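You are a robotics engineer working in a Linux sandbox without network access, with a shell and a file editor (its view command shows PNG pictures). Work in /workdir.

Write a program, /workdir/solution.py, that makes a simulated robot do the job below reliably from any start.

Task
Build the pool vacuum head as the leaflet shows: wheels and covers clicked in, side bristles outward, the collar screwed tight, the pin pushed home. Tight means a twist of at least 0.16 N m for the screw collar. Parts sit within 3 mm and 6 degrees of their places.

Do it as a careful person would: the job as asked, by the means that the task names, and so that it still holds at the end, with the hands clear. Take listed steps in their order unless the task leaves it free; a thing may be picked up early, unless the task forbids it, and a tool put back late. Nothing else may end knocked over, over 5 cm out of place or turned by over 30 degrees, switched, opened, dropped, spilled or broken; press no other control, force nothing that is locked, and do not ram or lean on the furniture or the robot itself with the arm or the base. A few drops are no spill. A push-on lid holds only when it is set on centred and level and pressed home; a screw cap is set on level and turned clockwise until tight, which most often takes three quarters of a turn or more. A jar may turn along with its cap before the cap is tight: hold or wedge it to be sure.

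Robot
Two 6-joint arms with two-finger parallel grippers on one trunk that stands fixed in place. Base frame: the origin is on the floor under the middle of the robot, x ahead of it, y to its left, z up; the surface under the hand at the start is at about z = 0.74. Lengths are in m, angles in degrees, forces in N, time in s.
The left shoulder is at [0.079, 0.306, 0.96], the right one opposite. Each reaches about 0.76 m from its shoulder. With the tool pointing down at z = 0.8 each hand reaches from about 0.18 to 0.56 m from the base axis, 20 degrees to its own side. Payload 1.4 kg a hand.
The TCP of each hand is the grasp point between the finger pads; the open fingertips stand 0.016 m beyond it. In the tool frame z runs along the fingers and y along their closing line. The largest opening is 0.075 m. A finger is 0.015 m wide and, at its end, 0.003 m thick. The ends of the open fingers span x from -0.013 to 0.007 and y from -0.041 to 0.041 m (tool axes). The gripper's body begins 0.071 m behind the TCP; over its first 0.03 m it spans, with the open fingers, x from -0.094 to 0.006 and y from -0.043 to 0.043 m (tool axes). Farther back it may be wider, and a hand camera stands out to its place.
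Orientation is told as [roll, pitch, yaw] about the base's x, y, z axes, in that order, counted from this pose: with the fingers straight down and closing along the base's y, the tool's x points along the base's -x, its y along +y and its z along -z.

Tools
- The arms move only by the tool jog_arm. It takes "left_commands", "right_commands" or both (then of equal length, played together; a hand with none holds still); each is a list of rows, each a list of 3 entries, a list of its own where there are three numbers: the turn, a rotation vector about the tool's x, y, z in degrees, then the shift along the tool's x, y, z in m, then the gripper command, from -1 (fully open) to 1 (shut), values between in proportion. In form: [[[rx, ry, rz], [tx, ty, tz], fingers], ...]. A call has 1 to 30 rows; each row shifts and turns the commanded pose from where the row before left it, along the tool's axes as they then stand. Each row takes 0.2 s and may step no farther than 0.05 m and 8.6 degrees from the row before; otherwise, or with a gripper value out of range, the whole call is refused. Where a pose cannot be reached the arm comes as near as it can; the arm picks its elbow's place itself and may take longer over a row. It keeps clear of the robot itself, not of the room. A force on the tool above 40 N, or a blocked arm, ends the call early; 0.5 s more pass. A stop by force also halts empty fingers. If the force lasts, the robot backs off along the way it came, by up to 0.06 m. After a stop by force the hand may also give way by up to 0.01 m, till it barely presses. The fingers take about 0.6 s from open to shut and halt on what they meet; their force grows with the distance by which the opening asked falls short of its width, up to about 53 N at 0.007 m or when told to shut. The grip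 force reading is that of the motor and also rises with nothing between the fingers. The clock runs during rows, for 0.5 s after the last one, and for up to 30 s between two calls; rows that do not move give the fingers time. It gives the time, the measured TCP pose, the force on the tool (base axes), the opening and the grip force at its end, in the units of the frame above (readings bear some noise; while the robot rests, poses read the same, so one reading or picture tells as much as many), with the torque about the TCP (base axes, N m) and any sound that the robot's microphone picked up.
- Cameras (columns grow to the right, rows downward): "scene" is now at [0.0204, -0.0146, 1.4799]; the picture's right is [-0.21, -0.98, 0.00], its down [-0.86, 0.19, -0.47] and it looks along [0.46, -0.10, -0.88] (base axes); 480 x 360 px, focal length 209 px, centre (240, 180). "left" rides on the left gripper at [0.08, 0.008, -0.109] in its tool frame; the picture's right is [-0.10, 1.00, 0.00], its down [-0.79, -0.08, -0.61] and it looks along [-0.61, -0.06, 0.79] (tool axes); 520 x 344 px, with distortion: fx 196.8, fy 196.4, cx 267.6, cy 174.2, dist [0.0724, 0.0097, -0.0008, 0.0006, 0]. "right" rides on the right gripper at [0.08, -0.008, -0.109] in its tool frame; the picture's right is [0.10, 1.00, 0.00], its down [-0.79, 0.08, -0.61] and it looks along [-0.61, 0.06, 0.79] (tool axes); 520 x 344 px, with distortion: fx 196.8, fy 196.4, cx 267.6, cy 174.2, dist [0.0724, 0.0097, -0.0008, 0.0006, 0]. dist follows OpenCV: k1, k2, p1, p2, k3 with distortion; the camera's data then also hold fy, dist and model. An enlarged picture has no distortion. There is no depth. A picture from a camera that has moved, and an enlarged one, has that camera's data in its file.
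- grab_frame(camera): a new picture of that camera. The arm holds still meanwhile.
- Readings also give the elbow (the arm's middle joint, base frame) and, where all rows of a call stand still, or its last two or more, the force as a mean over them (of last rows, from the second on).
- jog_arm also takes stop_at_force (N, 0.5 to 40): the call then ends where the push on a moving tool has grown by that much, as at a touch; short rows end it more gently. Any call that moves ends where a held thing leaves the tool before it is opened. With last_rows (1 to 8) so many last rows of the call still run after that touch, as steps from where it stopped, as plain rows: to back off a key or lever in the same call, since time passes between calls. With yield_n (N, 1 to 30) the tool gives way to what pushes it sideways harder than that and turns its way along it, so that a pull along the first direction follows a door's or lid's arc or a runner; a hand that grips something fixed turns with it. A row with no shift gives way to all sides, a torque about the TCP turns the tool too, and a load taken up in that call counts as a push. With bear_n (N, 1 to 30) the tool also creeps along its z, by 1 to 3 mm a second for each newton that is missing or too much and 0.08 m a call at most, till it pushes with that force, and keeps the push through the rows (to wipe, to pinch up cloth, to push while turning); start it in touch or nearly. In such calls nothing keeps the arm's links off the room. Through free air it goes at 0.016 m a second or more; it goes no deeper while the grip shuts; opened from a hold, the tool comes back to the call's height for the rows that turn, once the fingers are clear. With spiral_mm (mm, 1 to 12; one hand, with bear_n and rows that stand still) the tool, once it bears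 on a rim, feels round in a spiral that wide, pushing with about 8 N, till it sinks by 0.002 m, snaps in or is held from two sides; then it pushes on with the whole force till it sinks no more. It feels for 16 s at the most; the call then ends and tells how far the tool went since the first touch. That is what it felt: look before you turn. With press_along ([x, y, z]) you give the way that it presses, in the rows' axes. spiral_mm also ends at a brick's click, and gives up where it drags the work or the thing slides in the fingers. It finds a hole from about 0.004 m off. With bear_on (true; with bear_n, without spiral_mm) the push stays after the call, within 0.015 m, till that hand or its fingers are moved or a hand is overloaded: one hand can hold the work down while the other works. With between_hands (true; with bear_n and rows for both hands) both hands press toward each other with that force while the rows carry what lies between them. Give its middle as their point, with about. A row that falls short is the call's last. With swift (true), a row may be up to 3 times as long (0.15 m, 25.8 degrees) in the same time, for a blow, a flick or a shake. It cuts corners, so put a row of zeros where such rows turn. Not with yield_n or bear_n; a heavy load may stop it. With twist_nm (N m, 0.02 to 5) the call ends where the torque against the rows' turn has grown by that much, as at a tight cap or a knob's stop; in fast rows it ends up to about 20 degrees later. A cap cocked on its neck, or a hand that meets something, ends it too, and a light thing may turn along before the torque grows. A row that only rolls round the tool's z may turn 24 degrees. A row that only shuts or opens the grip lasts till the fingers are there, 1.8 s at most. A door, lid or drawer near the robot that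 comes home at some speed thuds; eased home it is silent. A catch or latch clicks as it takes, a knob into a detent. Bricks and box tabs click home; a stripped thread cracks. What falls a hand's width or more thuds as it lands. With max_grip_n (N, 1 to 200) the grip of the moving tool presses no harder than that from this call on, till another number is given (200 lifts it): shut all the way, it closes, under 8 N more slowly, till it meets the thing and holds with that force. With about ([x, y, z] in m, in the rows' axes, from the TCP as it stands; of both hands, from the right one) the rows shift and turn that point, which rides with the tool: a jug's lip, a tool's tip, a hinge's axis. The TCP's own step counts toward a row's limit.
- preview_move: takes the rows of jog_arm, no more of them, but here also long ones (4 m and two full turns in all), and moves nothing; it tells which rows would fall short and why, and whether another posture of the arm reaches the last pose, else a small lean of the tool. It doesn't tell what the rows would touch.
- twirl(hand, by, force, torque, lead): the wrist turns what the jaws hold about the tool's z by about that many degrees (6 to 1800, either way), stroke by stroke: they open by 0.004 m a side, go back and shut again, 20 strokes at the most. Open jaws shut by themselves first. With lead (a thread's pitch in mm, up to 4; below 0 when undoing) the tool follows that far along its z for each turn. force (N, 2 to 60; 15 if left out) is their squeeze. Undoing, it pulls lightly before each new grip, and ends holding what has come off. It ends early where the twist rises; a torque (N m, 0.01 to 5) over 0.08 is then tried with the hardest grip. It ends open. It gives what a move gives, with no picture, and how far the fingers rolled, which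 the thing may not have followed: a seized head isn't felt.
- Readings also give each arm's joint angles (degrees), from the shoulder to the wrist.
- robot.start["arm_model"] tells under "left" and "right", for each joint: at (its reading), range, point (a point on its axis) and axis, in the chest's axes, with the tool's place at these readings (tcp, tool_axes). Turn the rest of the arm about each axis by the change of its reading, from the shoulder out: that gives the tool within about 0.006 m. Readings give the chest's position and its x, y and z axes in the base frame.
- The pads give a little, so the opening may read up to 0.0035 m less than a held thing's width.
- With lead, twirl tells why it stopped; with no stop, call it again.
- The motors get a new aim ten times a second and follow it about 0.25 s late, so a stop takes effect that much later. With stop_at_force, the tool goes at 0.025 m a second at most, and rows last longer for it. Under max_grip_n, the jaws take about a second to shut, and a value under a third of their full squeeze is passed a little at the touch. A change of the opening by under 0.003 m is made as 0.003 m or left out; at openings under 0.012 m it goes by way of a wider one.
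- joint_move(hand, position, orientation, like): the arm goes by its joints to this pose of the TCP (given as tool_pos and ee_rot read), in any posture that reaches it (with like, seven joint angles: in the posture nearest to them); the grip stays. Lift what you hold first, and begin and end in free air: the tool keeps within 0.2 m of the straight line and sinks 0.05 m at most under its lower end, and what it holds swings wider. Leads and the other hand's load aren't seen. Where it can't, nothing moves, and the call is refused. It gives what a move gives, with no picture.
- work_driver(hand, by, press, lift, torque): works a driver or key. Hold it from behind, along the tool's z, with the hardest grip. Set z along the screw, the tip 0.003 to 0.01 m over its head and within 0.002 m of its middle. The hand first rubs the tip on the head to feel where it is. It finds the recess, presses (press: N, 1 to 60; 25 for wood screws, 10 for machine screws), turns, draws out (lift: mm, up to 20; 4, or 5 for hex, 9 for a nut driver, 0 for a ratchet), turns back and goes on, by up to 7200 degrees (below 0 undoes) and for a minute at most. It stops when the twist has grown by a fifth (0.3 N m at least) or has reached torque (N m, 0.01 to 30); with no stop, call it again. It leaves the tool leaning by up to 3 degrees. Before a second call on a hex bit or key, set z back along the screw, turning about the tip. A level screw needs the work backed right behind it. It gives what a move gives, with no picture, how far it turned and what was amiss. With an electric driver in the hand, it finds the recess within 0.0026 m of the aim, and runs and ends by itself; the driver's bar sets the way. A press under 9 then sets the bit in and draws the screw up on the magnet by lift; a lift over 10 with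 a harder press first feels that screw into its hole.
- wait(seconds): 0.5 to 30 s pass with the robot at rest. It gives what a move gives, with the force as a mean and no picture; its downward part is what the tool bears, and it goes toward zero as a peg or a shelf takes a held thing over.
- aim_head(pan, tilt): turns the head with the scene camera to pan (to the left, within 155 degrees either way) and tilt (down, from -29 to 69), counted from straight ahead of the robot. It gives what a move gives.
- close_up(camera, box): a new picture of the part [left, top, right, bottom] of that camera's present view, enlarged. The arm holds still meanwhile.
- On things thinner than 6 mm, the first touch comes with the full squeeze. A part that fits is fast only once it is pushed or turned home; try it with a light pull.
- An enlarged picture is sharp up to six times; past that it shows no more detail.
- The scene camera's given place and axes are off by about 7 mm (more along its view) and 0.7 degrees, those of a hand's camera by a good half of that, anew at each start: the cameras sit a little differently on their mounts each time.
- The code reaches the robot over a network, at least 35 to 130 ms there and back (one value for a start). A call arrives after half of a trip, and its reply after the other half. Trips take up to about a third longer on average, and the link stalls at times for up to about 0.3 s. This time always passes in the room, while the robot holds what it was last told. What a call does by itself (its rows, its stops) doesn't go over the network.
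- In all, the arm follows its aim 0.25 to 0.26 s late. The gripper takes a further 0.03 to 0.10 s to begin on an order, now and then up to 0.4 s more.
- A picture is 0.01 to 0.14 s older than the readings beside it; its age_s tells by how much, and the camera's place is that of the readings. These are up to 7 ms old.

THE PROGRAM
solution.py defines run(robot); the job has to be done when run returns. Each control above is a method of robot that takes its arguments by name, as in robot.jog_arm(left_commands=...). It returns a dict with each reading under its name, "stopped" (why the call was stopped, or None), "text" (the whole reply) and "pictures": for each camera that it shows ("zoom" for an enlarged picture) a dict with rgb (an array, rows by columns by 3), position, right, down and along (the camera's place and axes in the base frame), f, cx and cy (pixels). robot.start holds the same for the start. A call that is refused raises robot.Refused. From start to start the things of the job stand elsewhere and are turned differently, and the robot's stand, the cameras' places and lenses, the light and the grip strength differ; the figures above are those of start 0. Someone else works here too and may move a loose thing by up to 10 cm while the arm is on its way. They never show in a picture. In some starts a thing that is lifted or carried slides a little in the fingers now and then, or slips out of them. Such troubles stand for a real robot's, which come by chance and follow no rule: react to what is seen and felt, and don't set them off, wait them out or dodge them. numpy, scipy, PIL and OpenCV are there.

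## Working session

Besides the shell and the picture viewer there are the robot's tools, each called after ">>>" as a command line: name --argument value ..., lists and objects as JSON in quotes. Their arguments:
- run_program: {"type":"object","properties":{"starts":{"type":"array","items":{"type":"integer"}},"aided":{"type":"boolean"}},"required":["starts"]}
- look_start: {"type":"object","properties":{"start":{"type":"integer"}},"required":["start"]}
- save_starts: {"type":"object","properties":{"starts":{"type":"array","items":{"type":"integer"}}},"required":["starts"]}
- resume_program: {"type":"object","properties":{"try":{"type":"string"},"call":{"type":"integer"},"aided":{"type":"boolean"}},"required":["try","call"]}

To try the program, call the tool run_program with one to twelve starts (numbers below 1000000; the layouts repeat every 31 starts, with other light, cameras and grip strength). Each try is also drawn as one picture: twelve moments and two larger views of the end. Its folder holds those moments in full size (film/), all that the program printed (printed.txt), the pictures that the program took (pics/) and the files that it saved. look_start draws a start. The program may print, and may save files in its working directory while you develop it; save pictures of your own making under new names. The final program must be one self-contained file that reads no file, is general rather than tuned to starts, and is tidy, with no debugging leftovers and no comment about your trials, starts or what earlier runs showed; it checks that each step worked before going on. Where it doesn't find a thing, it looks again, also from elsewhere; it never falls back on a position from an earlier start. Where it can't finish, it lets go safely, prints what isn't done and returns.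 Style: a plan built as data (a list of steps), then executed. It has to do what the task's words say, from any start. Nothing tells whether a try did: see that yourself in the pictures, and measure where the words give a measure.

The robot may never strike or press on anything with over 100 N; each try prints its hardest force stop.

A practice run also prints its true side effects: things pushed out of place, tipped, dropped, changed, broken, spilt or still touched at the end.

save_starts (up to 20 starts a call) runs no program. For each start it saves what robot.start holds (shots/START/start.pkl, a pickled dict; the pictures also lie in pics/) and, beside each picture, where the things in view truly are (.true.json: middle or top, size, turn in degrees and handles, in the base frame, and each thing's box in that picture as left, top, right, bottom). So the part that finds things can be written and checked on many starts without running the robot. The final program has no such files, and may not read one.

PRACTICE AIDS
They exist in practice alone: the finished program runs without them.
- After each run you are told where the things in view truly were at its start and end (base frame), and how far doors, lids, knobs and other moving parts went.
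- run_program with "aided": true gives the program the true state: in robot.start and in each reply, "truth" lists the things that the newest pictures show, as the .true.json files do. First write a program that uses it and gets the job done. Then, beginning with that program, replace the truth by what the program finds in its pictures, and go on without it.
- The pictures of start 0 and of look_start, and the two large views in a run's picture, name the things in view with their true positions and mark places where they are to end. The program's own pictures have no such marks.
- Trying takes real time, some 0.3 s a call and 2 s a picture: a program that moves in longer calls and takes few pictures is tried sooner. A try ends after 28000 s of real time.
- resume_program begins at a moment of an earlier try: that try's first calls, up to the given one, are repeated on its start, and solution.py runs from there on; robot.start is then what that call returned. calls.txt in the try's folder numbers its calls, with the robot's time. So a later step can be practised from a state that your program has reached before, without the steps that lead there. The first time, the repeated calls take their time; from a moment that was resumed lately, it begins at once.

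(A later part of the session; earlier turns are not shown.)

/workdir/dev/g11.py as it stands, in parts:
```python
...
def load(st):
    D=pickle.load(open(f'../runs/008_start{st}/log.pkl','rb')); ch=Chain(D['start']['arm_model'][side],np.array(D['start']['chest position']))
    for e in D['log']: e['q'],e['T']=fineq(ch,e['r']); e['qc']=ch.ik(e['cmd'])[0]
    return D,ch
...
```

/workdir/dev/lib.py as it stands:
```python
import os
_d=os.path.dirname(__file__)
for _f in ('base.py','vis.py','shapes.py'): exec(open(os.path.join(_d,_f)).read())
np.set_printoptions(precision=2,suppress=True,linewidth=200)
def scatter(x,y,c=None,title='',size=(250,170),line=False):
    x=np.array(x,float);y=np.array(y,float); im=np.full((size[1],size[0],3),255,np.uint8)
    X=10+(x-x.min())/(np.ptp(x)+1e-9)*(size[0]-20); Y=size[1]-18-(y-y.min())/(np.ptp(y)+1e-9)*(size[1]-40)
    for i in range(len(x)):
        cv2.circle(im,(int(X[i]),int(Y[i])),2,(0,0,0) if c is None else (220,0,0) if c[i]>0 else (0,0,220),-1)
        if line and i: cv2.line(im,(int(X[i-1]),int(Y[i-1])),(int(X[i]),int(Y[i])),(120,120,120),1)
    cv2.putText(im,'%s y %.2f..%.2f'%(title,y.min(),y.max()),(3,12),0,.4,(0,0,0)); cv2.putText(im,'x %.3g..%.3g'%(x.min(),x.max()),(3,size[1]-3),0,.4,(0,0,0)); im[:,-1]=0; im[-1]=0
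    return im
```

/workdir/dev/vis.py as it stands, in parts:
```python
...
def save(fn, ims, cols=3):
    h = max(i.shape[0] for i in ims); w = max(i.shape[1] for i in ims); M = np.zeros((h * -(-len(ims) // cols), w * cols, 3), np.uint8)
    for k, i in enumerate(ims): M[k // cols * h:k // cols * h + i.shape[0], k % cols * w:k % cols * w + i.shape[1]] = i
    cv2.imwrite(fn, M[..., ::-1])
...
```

>>> run_program --starts '[31,33,34,35,37,38,40,41,43,45,47,49]' --aided true

```text
start 31: the program ran to its end; ended at 7 s after 11 calls; force stops 0; side effects: none; picture: runs/009_start31/film.png
truly, at the start (base frame, m): vacuum head deck middle [0.346, -0.141, 0.771], turned -90.0 degrees; ballast weight middle [0.545, 0.374, 0.748], turned 38.0 degrees; ballast weight middle [0.346, 0.299, 0.748], turned -3.0 degrees; ballast weight middle [0.477, 0.248, 0.748], turned -17.0 degrees; ballast weight middle [0.377, 0.389, 0.748], turned -115.0 degrees; side brush middle [0.387, -0.488, 0.752], turned -52.0 degrees; side brush middle [0.546, -0.484, 0.752], turned -46.0 degrees; slip ring middle [0.488, 0.009, 0.756], turned -107.0 degrees; hose swivel middle [0.563, 0.091, 0.769], turned 89.0 degrees; pole fork middle [0.5, -0.336, 0.802], turned -109.0 degrees; vacuum wheel middle [0.205, 0.05, 0.76], turned 114.0 degrees; weight cover middle [0.432, -0.62, 0.748], turned 76.0 degrees; vacuum wheel middle [0.465, 0.351, 0.76], turned -73.0 degrees; weight cover middle [0.231, -0.479, 0.748], turned 1.0 degrees; vacuum wheel middle [0.632, 0.242, 0.76], turned -27.0 degrees; weight cover middle [0.218, -0.334, 0.748], turned 130.0 degrees
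truly, at the end (base frame, m): vacuum head deck middle [0.346, -0.141, 0.771], turned -90.0 degrees; ballast weight middle [0.545, 0.374, 0.748], turned 38.0 degrees; ballast weight middle [0.346, 0.299, 0.748], turned -3.0 degrees; ballast weight middle [0.477, 0.248, 0.748], turned -17.0 degrees; ballast weight middle [0.377, 0.389, 0.748], turned -115.0 degrees; side brush middle [0.387, -0.488, 0.752], turned -52.0 degrees; side brush middle [0.546, -0.484, 0.752], turned -46.0 degrees; slip ring middle [0.488, 0.009, 0.756], turned -107.0 degrees; hose swivel middle [0.563, 0.091, 0.769], turned 89.0 degrees; pole fork middle [0.5, -0.336, 0.802], turned -109.0 degrees; vacuum wheel middle [0.205, 0.05, 0.76], turned 114.0 degrees; weight cover middle [0.432, -0.62, 0.748], turned 76.0 degrees; vacuum wheel middle [0.465, 0.351, 0.76], turned -73.0 degrees; weight cover middle [0.231, -0.479, 0.748], turned 1.0 degrees; vacuum wheel middle [0.632, 0.242, 0.76], turned -27.0 degrees; weight cover middle [0.218, -0.334, 0.748], turned 130.0 degrees

start 33: the program ran to its end; ended at 6 s after 11 calls; force stops 0; side effects: none; picture: runs/009_start33/film.png
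truly, at the start (base frame, m): vacuum head deck middle [0.346, -0.071, 0.771], turned -90.0 degrees; ballast weight middle [0.584, 0.265, 0.748], turned 121.0 degrees; ballast weight middle [0.32, 0.473, 0.748], turned -127.0 degrees; ballast weight middle [0.539, 0.38, 0.748], turned 68.0 degrees; ballast weight middle [0.268, 0.358, 0.748], turned 47.0 degrees; side brush middle [0.243, -0.505, 0.752], turned 28.0 degrees; side brush middle [0.429, -0.388, 0.752], turned -74.0 degrees; slip ring middle [0.52, 0.076, 0.756], turned -86.0 degrees; hose swivel middle [0.462, -0.308, 0.769], turned 166.0 degrees; pole fork middle [0.49, -0.239, 0.802], turned -92.0 degrees; fork pin middle [0.268, -0.318, 0.748], turned -120.0 degrees; vacuum wheel middle [0.435, 0.118, 0.757], turned 174.0 degrees; weight cover middle [0.592, -0.356, 0.748], turned -43.0 degrees; vacuum wheel middle [0.524, 0.194, 0.76], turned -147.0 degrees; weight cover middle [0.338, -0.418, 0.748], turned 49.0 degrees; vacuum wheel middle [0.396, 0.386, 0.76], turned -111.0 degrees
truly, at the end (base frame, m): vacuum head deck middle [0.346, -0.071, 0.771], turned -90.0 degrees; ballast weight middle [0.584, 0.265, 0.748], turned 121.0 degrees; ballast weight middle [0.32, 0.473, 0.748], turned -127.0 degrees; ballast weight middle [0.539, 0.38, 0.748], turned 68.0 degrees; ballast weight middle [0.268, 0.358, 0.748], turned 47.0 degrees; side brush middle [0.243, -0.505, 0.752], turned 28.0 degrees; side brush middle [0.429, -0.388, 0.752], turned -74.0 degrees; slip ring middle [0.52, 0.076, 0.756], turned -86.0 degrees; hose swivel middle [0.462, -0.308, 0.769], turned 166.0 degrees; pole fork middle [0.49, -0.239, 0.802], turned -92.0 degrees; fork pin middle [0.268, -0.318, 0.748], turned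 -120.0 degrees; vacuum wheel middle [0.435, 0.118, 0.757], turned 174.0 degrees; weight cover middle [0.592, -0.356, 0.748], turned -43.0 degrees; vacuum wheel middle [0.524, 0.194, 0.76], turned -147.0 degrees; weight cover middle [0.338, -0.418, 0.748], turned 49.0 degrees; vacuum wheel middle [0.396, 0.386, 0.76], turned -111.0 degrees

start 34: the program ran to its end; ended at 8 s after 11 calls; force stops 0; side effects: none; picture: runs/009_start34/film.png
truly, at the start (base frame, m): vacuum head deck middle [0.381, 0.035, 0.771], turned -90.0 degrees; ballast weight middle [0.612, 0.455, 0.748], turned -56.0 degrees; ballast weight middle [0.283, 0.392, 0.748], turned 46.0 degrees; ballast weight middle [0.587, 0.577, 0.748], turned 31.0 degrees; ballast weight middle [0.52, 0.521, 0.748], turned -13.0 degrees; side brush middle [0.426, -0.47, 0.752], turned 44.0 degrees; side brush middle [0.608, -0.202, 0.752], turned -143.0 degrees; slip ring middle [0.536, 0.155, 0.756], turned -90.0 degrees; hose swivel middle [0.577, 0.245, 0.769], turned -162.0 degrees; pole fork middle [0.535, -0.174, 0.802], turned -91.0 degrees; fork pin middle [0.414, -0.314, 0.748], turned 102.0 degrees; vacuum wheel middle [0.479, 0.245, 0.76], turned 33.0 degrees; weight cover middle [0.35, -0.263, 0.748], turned -122.0 degrees; vacuum wheel middle [0.356, 0.48, 0.76], turned 118.0 degrees; weight cover middle [0.297, -0.408, 0.748], turned -85.0 degrees; vacuum wheel middle [0.634, 0.344, 0.76], turned 45.0 degrees
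truly, at the end (base frame, m): vacuum head deck middle [0.381, 0.035, 0.771], turned -90.0 degrees; ballast weight middle [0.612, 0.455, 0.748], turned -56.0 degrees; ballast weight middle [0.283, 0.392, 0.748], turned 46.0 degrees; ballast weight middle [0.587, 0.577, 0.748], turned 31.0 degrees; ballast weight middle [0.52, 0.521, 0.748], turned -13.0 degrees; side brush middle [0.426, -0.47, 0.752], turned 44.0 degrees; side brush middle [0.608, -0.202, 0.752], turned -143.0 degrees; slip ring middle [0.536, 0.155, 0.756], turned -90.0 degrees; hose swivel middle [0.577, 0.245, 0.769], turned -162.0 degrees; pole fork middle [0.535, -0.174, 0.802], turned -91.0 degrees; fork pin middle [0.414, -0.314, 0.748], turned 102.0 degrees; vacuum wheel middle [0.479, 0.245, 0.76], turned 33.0 degrees; weight cover middle [0.35, -0.263, 0.748], turned -122.0 degrees; vacuum wheel middle [0.356, 0.48, 0.76], turned 118.0 degrees; weight cover middle [0.297, -0.408, 0.748], turned -85.0 degrees; vacuum wheel middle [0.634, 0.344, 0.76], turned 45.0 degrees

start 35: the program ran to its end; ended at 7 s after 11 calls; force stops 0; side effects: none; picture: runs/009_start35/film.png
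truly, at the start (base frame, m): vacuum head deck middle [0.452, -0.035, 0.771], turned -90.0 degrees; ballast weight middle [0.399, 0.461, 0.748], turned -92.0 degrees; ballast weight middle [0.33, 0.288, 0.748], turned -152.0 degrees; ballast weight middle [0.324, 0.167, 0.748], turned -18.0 degrees; ballast weight middle [0.351, 0.38, 0.748], turned 21.0 degrees; side brush middle [0.68, -0.354, 0.752], turned -11.0 degrees; side brush middle [0.482, -0.381, 0.752], turned 147.0 degrees; slip ring middle [0.606, 0.099, 0.756], turned -108.0 degrees; hose swivel middle [0.628, 0.007, 0.769], turned -58.0 degrees; pole fork middle [0.585, -0.216, 0.802], turned -61.0 degrees; fork pin middle [0.549, -0.292, 0.748], turned 163.0 degrees; vacuum wheel middle [0.507, 0.339, 0.76], turned -141.0 degrees; weight cover middle [0.436, -0.462, 0.748], turned -88.0 degrees; vacuum wheel middle [0.581, 0.36, 0.76], turned 54.0 degrees; weight cover middle [0.545, -0.457, 0.748], turned 39.0 degrees; vacuum wheel middle [0.674, 0.283, 0.76], turned 51.0 degrees
truly, at the end (base frame, m): vacuum head deck middle [0.452, -0.035, 0.771], turned -90.0 degrees; ballast weight middle [0.399, 0.461, 0.748], turned -92.0 degrees; ballast weight middle [0.33, 0.288, 0.748], turned -152.0 degrees; ballast weight middle [0.324, 0.167, 0.748], turned -18.0 degrees; ballast weight middle [0.351, 0.38, 0.748], turned 21.0 degrees; side brush middle [0.68, -0.354, 0.752], turned -11.0 degrees; side brush middle [0.482, -0.381, 0.752], turned 147.0 degrees; slip ring middle [0.606, 0.099, 0.756], turned -108.0 degrees; hose swivel middle [0.628, 0.007, 0.769], turned -58.0 degrees; pole fork middle [0.585, -0.216, 0.802], turned -61.0 degrees; fork pin middle [0.549, -0.292, 0.748], turned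 163.0 degrees; vacuum wheel middle [0.507, 0.339, 0.76], turned -141.0 degrees; weight cover middle [0.436, -0.462, 0.748], turned -88.0 degrees; vacuum wheel middle [0.581, 0.36, 0.76], turned 54.0 degrees; weight cover middle [0.545, -0.457, 0.748], turned 39.0 degrees; vacuum wheel middle [0.674, 0.283, 0.76], turned 51.0 degrees

start 37: the program ran to its end; ended at 8 s after 11 calls; force stops 0; side effects: none; picture: runs/009_start37/film.png
truly, at the start (base frame, m): vacuum head deck middle [0.381, 0.106, 0.771], turned -90.0 degrees; ballast weight middle [0.608, 0.43, 0.748], turned 26.0 degrees; ballast weight middle [0.31, 0.528, 0.748], turned -80.0 degrees; ballast weight middle [0.247, 0.317, 0.748], turned 143.0 degrees; ballast weight middle [0.349, 0.6, 0.748], turned -174.0 degrees; side brush middle [0.297, -0.322, 0.752], turned -80.0 degrees; side brush middle [0.488, -0.364, 0.752], turned -48.0 degrees; slip ring middle [0.537, 0.244, 0.756], turned -86.0 degrees; hose swivel middle [0.557, 0.146, 0.769], turned -100.0 degrees; pole fork middle [0.538, -0.053, 0.802], turned -70.0 degrees; fork pin middle [0.241, -0.117, 0.748], turned 125.0 degrees; vacuum wheel middle [0.272, 0.437, 0.76], turned 147.0 degrees; weight cover middle [0.576, -0.154, 0.748], turned 124.0 degrees; vacuum wheel middle [0.376, 0.376, 0.766], turned -90.0 degrees; weight cover middle [0.492, -0.12, 0.748], turned -55.0 degrees; weight cover middle [0.475, -0.222, 0.748], turned -97.0 degrees
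truly, at the end (base frame, m): vacuum head deck middle [0.381, 0.106, 0.771], turned -90.0 degrees; ballast weight middle [0.608, 0.43, 0.748], turned 26.0 degrees; ballast weight middle [0.31, 0.528, 0.748], turned -80.0 degrees; ballast weight middle [0.247, 0.317, 0.748], turned 143.0 degrees; ballast weight middle [0.349, 0.6, 0.748], turned -174.0 degrees; side brush middle [0.297, -0.322, 0.752], turned -80.0 degrees; side brush middle [0.488, -0.364, 0.752], turned -48.0 degrees; slip ring middle [0.537, 0.244, 0.756], turned -86.0 degrees; hose swivel middle [0.557, 0.146, 0.769], turned -100.0 degrees; pole fork middle [0.538, -0.053, 0.802], turned -70.0 degrees; fork pin middle [0.241, -0.117, 0.748], turned 125.0 degrees; vacuum wheel middle [0.272, 0.437, 0.76], turned 147.0 degrees; weight cover middle [0.576, -0.154, 0.748], turned 124.0 degrees; vacuum wheel middle [0.376, 0.376, 0.766], turned -90.0 degrees; weight cover middle [0.492, -0.12, 0.748], turned -55.0 degrees; vacuum wheel middle [0.394, 0.673, 0.76], turned -134.0 degrees

start 38: the program ran to its end; ended at 7 s after 11 calls; force stops 0; side effects: none; picture: runs/009_start38/film.png
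truly, at the start (base frame, m): vacuum head deck middle [0.416, 0.0, 0.771], turned -90.0 degrees; ballast weight middle [0.357, 0.492, 0.748], turned -22.0 degrees; ballast weight middle [0.332, 0.403, 0.748], turned 109.0 degrees; ballast weight middle [0.598, 0.339, 0.748], turned -48.0 degrees; ballast weight middle [0.653, 0.263, 0.748], turned -147.0 degrees; side brush middle [0.37, -0.452, 0.752], turned 48.0 degrees; side brush middle [0.347, -0.243, 0.752], turned -125.0 degrees; slip ring middle [0.566, 0.139, 0.756], turned -86.0 degrees; hose swivel middle [0.606, -0.254, 0.769], turned -130.0 degrees; pole fork middle [0.553, -0.185, 0.802], turned -96.0 degrees; vacuum wheel middle [0.425, 0.328, 0.757], turned -104.0 degrees; weight cover middle [0.394, -0.368, 0.748], turned -76.0 degrees; vacuum wheel middle [0.511, 0.193, 0.76], turned 154.0 degrees; weight cover middle [0.575, -0.337, 0.748], turned 56.0 degrees; vacuum wheel middle [0.475, 0.445, 0.76], turned 79.0 degrees; weight cover middle [0.5, -0.42, 0.748], turned 29.0 degrees
truly, at the end (base frame, m): vacuum head deck middle [0.416, 0.0, 0.771], turned -90.0 degrees; ballast weight middle [0.357, 0.492, 0.748], turned -22.0 degrees; ballast weight middle [0.332, 0.403, 0.748], turned 109.0 degrees; ballast weight middle [0.598, 0.339, 0.748], turned -48.0 degrees; ballast weight middle [0.653, 0.263, 0.748], turned -147.0 degrees; side brush middle [0.37, -0.452, 0.752], turned 48.0 degrees; side brush middle [0.347, -0.243, 0.752], turned -125.0 degrees; slip ring middle [0.566, 0.139, 0.756], turned -86.0 degrees; hose swivel middle [0.606, -0.254, 0.769], turned -130.0 degrees; pole fork middle [0.553, -0.185, 0.802], turned -96.0 degrees; fork pin middle [0.624, -0.425, 0.748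], turned 149.0 degrees; vacuum wheel middle [0.425, 0.328, 0.757], turned -104.0 degrees; weight cover middle [0.394, -0.368, 0.748], turned -76.0 degrees; vacuum wheel middle [0.511, 0.193, 0.76], turned 154.0 degrees; weight cover middle [0.575, -0.337, 0.748], turned 56.0 degrees; vacuum wheel middle [0.475, 0.445, 0.76], turned 79.0 degrees

start 40: the program ran to its end; ended at 7 s after 11 calls; force stops 0; side effects: none; picture: runs/009_start40/film.png
truly, at the start (base frame, m): vacuum head deck middle [0.381, 0.035, 0.771], turned -90.0 degrees; ballast weight middle [0.246, 0.447, 0.748], turned -12.0 degrees; ballast weight middle [0.377, 0.479, 0.748], turned -139.0 degrees; ballast weight middle [0.64, 0.457, 0.748], turned -1.0 degrees; ballast weight middle [0.426, 0.57, 0.748], turned -1.0 degrees; side brush middle [0.27, -0.208, 0.752], turned 61.0 degrees; side brush middle [0.632, -0.26, 0.752], turned -157.0 degrees; slip ring middle [0.525, 0.17, 0.756], turned -73.0 degrees; hose swivel middle [0.516, -0.244, 0.769], turned -175.0 degrees; pole fork middle [0.534, -0.156, 0.802], turned -92.0 degrees; vacuum wheel middle [0.254, 0.234, 0.76], turned -126.0 degrees; weight cover middle [0.371, -0.333, 0.748], turned 17.0 degrees; vacuum wheel middle [0.576, 0.259, 0.76], turned -154.0 degrees; weight cover middle [0.468, -0.357, 0.748], turned 51.0 degrees; vacuum wheel middle [0.542, 0.407, 0.76], turned -106.0 degrees; vacuum wheel middle [0.565, 0.516, 0.76], turned -70.0 degrees
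truly, at the end (base frame, m): vacuum head deck middle [0.381, 0.035, 0.771], turned -90.0 degrees; ballast weight middle [0.246, 0.447, 0.748], turned -12.0 degrees; ballast weight middle [0.377, 0.479, 0.748], turned -139.0 degrees; ballast weight middle [0.64, 0.457, 0.748], turned -1.0 degrees; ballast weight middle [0.426, 0.57, 0.748], turned -1.0 degrees; side brush middle [0.27, -0.208, 0.752], turned 61.0 degrees; side brush middle [0.632, -0.26, 0.752], turned -157.0 degrees; slip ring middle [0.525, 0.17, 0.756], turned -73.0 degrees; hose swivel middle [0.516, -0.244, 0.769], turned -175.0 degrees; pole fork middle [0.534, -0.156, 0.802], turned -92.0 degrees; fork pin middle [0.547, -0.348, 0.748], turned -45.0 degrees; vacuum wheel middle [0.254, 0.234, 0.76], turned -126.0 degrees; weight cover middle [0.371, -0.333, 0.748], turned 17.0 degrees; vacuum wheel middle [0.576, 0.259, 0.76], turned -154.0 degrees; weight cover middle [0.468, -0.357, 0.748], turned 51.0 degrees; vacuum wheel middle [0.542, 0.407, 0.76], turned -106.0 degrees

start 41: the program ran to its end; ended at 8 s after 11 calls; force stops 0; side effects: none; picture: runs/009_start41/film.png
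truly, at the start (base frame, m): vacuum head deck middle [0.416, -0.141, 0.771], turned -90.0 degrees; ballast weight middle [0.442, 0.351, 0.748], turned 84.0 degrees; ballast weight middle [0.281, 0.244, 0.748], turned 122.0 degrees; ballast weight middle [0.626, 0.325, 0.748], turned -78.0 degrees; ballast weight middle [0.376, 0.32, 0.748], turned -33.0 degrees; side brush middle [0.409, -0.471, 0.752], turned -131.0 degrees; side brush middle [0.556, -0.584, 0.752], turned 59.0 degrees; slip ring middle [0.571, -0.021, 0.756], turned -90.0 degrees; hose swivel middle [0.513, -0.067, 0.769], turned -96.0 degrees; pole fork middle [0.541, -0.322, 0.802], turned -81.0 degrees; fork pin middle [0.47, -0.527, 0.748], turned -9.0 degrees; vacuum wheel middle [0.328, 0.178, 0.76], turned -112.0 degrees; weight cover middle [0.486, -0.41, 0.748], turned -109.0 degrees; vacuum wheel middle [0.661, 0.194, 0.76], turned 112.0 degrees; vacuum wheel middle [0.636, 0.121, 0.76], turned -137.0 degrees; weight cover middle [0.315, -0.405, 0.748], turned 154.0 degrees
truly, at the end (base frame, m): vacuum head deck middle [0.416, -0.141, 0.771], turned -90.0 degrees; ballast weight middle [0.442, 0.351, 0.748], turned 84.0 degrees; ballast weight middle [0.281, 0.244, 0.748], turned 122.0 degrees; ballast weight middle [0.626, 0.325, 0.748], turned -78.0 degrees; ballast weight middle [0.376, 0.32, 0.748], turned -33.0 degrees; side brush middle [0.409, -0.471, 0.752], turned -131.0 degrees; side brush middle [0.556, -0.584, 0.752], turned 59.0 degrees; slip ring middle [0.571, -0.021, 0.756], turned -90.0 degrees; hose swivel middle [0.513, -0.067, 0.769], turned -96.0 degrees; pole fork middle [0.541, -0.322, 0.802], turned -81.0 degrees; fork pin middle [0.47, -0.527, 0.748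], turned -9.0 degrees; vacuum wheel middle [0.328, 0.178, 0.76], turned -112.0 degrees; weight cover middle [0.486, -0.41, 0.748], turned -109.0 degrees; vacuum wheel middle [0.661, 0.194, 0.76], turned 112.0 degrees; weight cover middle [0.748, -0.511, 0.748], turned -43.0 degrees; vacuum wheel middle [0.636, 0.121, 0.76], turned -137.0 degrees

start 43: the program ran to its end; ended at 7 s after 11 calls; force stops 0; side effects: none; picture: runs/009_start43/film.png
truly, at the start (base frame, m): vacuum head deck middle [0.381, -0.106, 0.771], turned -90.0 degrees; ballast weight middle [0.249, 0.294, 0.748], turned -131.0 degrees; ballast weight middle [0.453, 0.349, 0.748], turned -105.0 degrees; ballast weight middle [0.608, 0.13, 0.748], turned -118.0 degrees; ballast weight middle [0.493, 0.444, 0.748], turned 121.0 degrees; side brush middle [0.576, -0.491, 0.752], turned 176.0 degrees; side brush middle [0.455, -0.481, 0.752], turned -5.0 degrees; slip ring middle [0.556, 0.045, 0.756], turned -101.0 degrees; hose swivel middle [0.525, -0.07, 0.769], turned -95.0 degrees; pole fork middle [0.5, -0.294, 0.802], turned -105.0 degrees; fork pin middle [0.268, -0.376, 0.748], turned 165.0 degrees; vacuum wheel middle [0.262, 0.19, 0.76], turned 138.0 degrees; weight cover middle [0.431, -0.41, 0.748], turned 40.0 degrees; vacuum wheel middle [0.611, 0.247, 0.76], turned -143.0 degrees; weight cover middle [0.261, -0.502, 0.748], turned 105.0 degrees; vacuum wheel middle [0.412, 0.224, 0.757], turned -81.0 degrees
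truly, at the end (base frame, m): vacuum head deck middle [0.381, -0.106, 0.771], turned -90.0 degrees; ballast weight middle [0.249, 0.294, 0.748], turned -131.0 degrees; ballast weight middle [0.453, 0.349, 0.748], turned -105.0 degrees; ballast weight middle [0.608, 0.13, 0.748], turned -118.0 degrees; ballast weight middle [0.493, 0.444, 0.748], turned 121.0 degrees; side brush middle [0.576, -0.491, 0.752], turned 176.0 degrees; side brush middle [0.455, -0.481, 0.752], turned -5.0 degrees; slip ring middle [0.556, 0.045, 0.756], turned -101.0 degrees; hose swivel middle [0.525, -0.07, 0.769], turned -95.0 degrees; pole fork middle [0.5, -0.294, 0.802], turned -105.0 degrees; fork pin middle [0.268, -0.376, 0.748], turned 165.0 degrees; vacuum wheel middle [0.262, 0.19, 0.76], turned 138.0 degrees; weight cover middle [0.431, -0.41, 0.748], turned 40.0 degrees; vacuum wheel middle [0.611, 0.247, 0.76], turned -143.0 degrees; weight cover middle [0.261, -0.502, 0.748], turned 105.0 degrees; vacuum wheel middle [0.412, 0.224, 0.757], turned -81.0 degrees

start 45: the program ran to its end; ended at 6 s after 11 calls; force stops 0; side effects: none; picture: runs/009_start45/film.png
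truly, at the start (base frame, m): vacuum head deck middle [0.381, -0.106, 0.771], turned -90.0 degrees; ballast weight middle [0.359, 0.477, 0.748], turned 44.0 degrees; ballast weight middle [0.35, 0.347, 0.748], turned 8.0 degrees; ballast weight middle [0.281, 0.289, 0.748], turned -36.0 degrees; ballast weight middle [0.622, 0.327, 0.748], turned -76.0 degrees; side brush middle [0.467, -0.399, 0.752], turned -139.0 degrees; side brush middle [0.305, -0.545, 0.752], turned 62.0 degrees; slip ring middle [0.539, 0.016, 0.756], turned -61.0 degrees; hose swivel middle [0.574, 0.113, 0.769], turned 155.0 degrees; pole fork middle [0.544, -0.307, 0.802], turned -123.0 degrees; fork pin middle [0.461, -0.519, 0.748], turned 155.0 degrees; vacuum wheel middle [0.251, 0.217, 0.76], turned 3.0 degrees; weight cover middle [0.294, -0.366, 0.748], turned -115.0 degrees; vacuum wheel middle [0.506, 0.274, 0.76], turned -39.0 degrees; weight cover middle [0.439, -0.629, 0.748], turned -28.0 degrees; vacuum wheel middle [0.493, 0.097, 0.76], turned 59.0 degrees
truly, at the end (base frame, m): vacuum head deck middle [0.381, -0.106, 0.771], turned -90.0 degrees; ballast weight middle [0.359, 0.477, 0.748], turned 44.0 degrees; ballast weight middle [0.35, 0.347, 0.748], turned 8.0 degrees; ballast weight middle [0.281, 0.289, 0.748], turned -36.0 degrees; ballast weight middle [0.622, 0.327, 0.748], turned -76.0 degrees; side brush middle [0.467, -0.399, 0.752], turned -139.0 degrees; side brush middle [0.305, -0.545, 0.752], turned 62.0 degrees; slip ring middle [0.539, 0.016, 0.756], turned -61.0 degrees; hose swivel middle [0.574, 0.113, 0.769], turned 155.0 degrees; pole fork middle [0.544, -0.307, 0.802], turned -123.0 degrees; fork pin middle [0.461, -0.519, 0.748], turned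 155.0 degrees; vacuum wheel middle [0.251, 0.217, 0.76], turned 3.0 degrees; weight cover middle [0.294, -0.366, 0.748], turned -115.0 degrees; vacuum wheel middle [0.506, 0.274, 0.76], turned -39.0 degrees; weight cover middle [0.439, -0.629, 0.748], turned -28.0 degrees; vacuum wheel middle [0.493, 0.097, 0.76], turned 59.0 degrees

start 47: the program ran to its end; ended at 8 s after 11 calls; force stops 0; side effects: none; picture: runs/009_start47/film.png
truly, at the start (base frame, m): vacuum head deck middle [0.381, 0.106, 0.771], turned -90.0 degrees; ballast weight middle [0.548, 0.512, 0.748], turned -25.0 degrees; ballast weight middle [0.365, 0.644, 0.748], turned 86.0 degrees; ballast weight middle [0.363, 0.481, 0.748], turned 2.0 degrees; ballast weight middle [0.584, 0.338, 0.748], turned 40.0 degrees; side brush middle [0.601, -0.203, 0.752], turned -39.0 degrees; side brush middle [0.578, -0.37, 0.752], turned 136.0 degrees; slip ring middle [0.536, 0.226, 0.756], turned -90.0 degrees; hose swivel middle [0.499, 0.148, 0.769], turned -92.0 degrees; pole fork middle [0.556, -0.092, 0.802], turned -103.0 degrees; fork pin middle [0.686, -0.23, 0.748], turned 131.0 degrees; vacuum wheel middle [0.467, 0.439, 0.76], turned 97.0 degrees; weight cover middle [0.453, -0.213, 0.748], turned 174.0 degrees; vacuum wheel middle [0.604, 0.582, 0.76], turned 154.0 degrees; weight cover middle [0.313, -0.172, 0.748], turned 142.0 degrees; vacuum wheel middle [0.247, 0.501, 0.76], turned -51.0 degrees
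truly, at the end (base frame, m): vacuum head deck middle [0.381, 0.106, 0.771], turned -90.0 degrees; ballast weight middle [0.548, 0.512, 0.748], turned -25.0 degrees; ballast weight middle [0.365, 0.644, 0.748], turned 86.0 degrees; ballast weight middle [0.363, 0.481, 0.748], turned 2.0 degrees; ballast weight middle [0.584, 0.338, 0.748], turned 40.0 degrees; side brush middle [0.601, -0.203, 0.752], turned -39.0 degrees; side brush middle [0.578, -0.37, 0.752], turned 136.0 degrees; hose swivel middle [0.499, 0.148, 0.769], turned -92.0 degrees; pole fork middle [0.556, -0.092, 0.802], turned -103.0 degrees; fork pin middle [0.686, -0.23, 0.748], turned 131.0 degrees; vacuum wheel middle [0.467, 0.439, 0.76], turned 97.0 degrees; weight cover middle [0.453, -0.213, 0.748], turned 174.0 degrees; vacuum wheel middle [0.604, 0.582, 0.76], turned 154.0 degrees; weight cover middle [0.313, -0.172, 0.748], turned 142.0 degrees; vacuum wheel middle [0.247, 0.501, 0.76], turned -51.0 degrees; weight cover middle [0.425, -0.405, 0.748], turned 35.0 degrees

start 49: the program ran to its end; ended at 8 s after 11 calls; force stops 0; side effects: none; picture: runs/009_start49/film.png
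truly, at the start (base frame, m): vacuum head deck middle [0.381, 0.035, 0.771], turned -90.0 degrees; ballast weight middle [0.249, 0.349, 0.748], turned -132.0 degrees; ballast weight middle [0.629, 0.345, 0.748], turned -169.0 degrees; ballast weight middle [0.539, 0.555, 0.748], turned -158.0 degrees; ballast weight middle [0.369, 0.507, 0.748], turned -128.0 degrees; side brush middle [0.368, -0.34, 0.752], turned -111.0 degrees; side brush middle [0.334, -0.421, 0.752], turned 28.0 degrees; slip ring middle [0.53, 0.183, 0.756], turned -101.0 degrees; hose swivel middle [0.583, 0.268, 0.769], turned 122.0 degrees; pole fork middle [0.528, -0.144, 0.802], turned -67.0 degrees; fork pin middle [0.262, -0.205, 0.748], turned -116.0 degrees; vacuum wheel middle [0.342, 0.427, 0.76], turned 84.0 degrees; weight cover middle [0.573, -0.202, 0.748], turned -28.0 degrees; vacuum wheel middle [0.263, 0.235, 0.76], turned -122.0 degrees; weight cover middle [0.271, -0.315, 0.748], turned -99.0 degrees; vacuum wheel middle [0.488, 0.252, 0.76], turned 127.0 degrees
truly, at the end (base frame, m): vacuum head deck middle [0.381, 0.035, 0.771], turned -90.0 degrees; ballast weight middle [0.249, 0.349, 0.748], turned -132.0 degrees; ballast weight middle [0.629, 0.345, 0.748], turned -169.0 degrees; ballast weight middle [0.539, 0.555, 0.748], turned -158.0 degrees; ballast weight middle [0.369, 0.507, 0.748], turned -128.0 degrees; side brush middle [0.368, -0.34, 0.752], turned -111.0 degrees; side brush middle [0.334, -0.421, 0.752], turned 28.0 degrees; slip ring middle [0.53, 0.183, 0.756], turned -101.0 degrees; hose swivel middle [0.583, 0.268, 0.769], turned 122.0 degrees; pole fork middle [0.528, -0.144, 0.802], turned -67.0 degrees; fork pin middle [0.262, -0.205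, 0.748], turned -116.0 degrees; vacuum wheel middle [0.342, 0.427, 0.76], turned 84.0 degrees; weight cover middle [0.573, -0.202, 0.748], turned -28.0 degrees; vacuum wheel middle [0.263, 0.235, 0.76], turned -122.0 degrees; weight cover middle [0.271, -0.315, 0.748], turned -99.0 degrees; vacuum wheel middle [0.488, 0.252, 0.76], turned 127.0 degrees
```

```bash
cd /workdir
cd dev && cat > v4.py <<'E'
from lib import *
import glob
def mosaic(tiles):
    t0=tiles[0]; rgb=np.vstack([np.hstack([t['rgb'] for t in tiles[i:i+4]]) for i in(0,4)]); return dict(t0,rgb=rgb)
if __name__=='__main__':
  ims=[]
  for f in sorted(glob.glob('../runs/009*/scene.pkl'))[:12:2]+['../runs/009_start41/scene.pkl']:
    D=pickle.load(open(f,'rb')); m=mosaic(D['tiles']); ims.append(cv2.resize(m['rgb'],None,fx=.42,fy=.42,interpolation=cv2.INTER_AREA))
  print([(t['cx'],t['cy'],t['f']) for t in D['tiles']][:5]); save('../tmp/a.png',ims,2)
E
python v4.py
```

```text
[(960.0, 320.0, 834.4), (480.0, 320.0, 834.4), (0.0, 320.0, 834.4), (-480.0, 320.0, 834.4), (960.0, -40.0, 834.4)]
```

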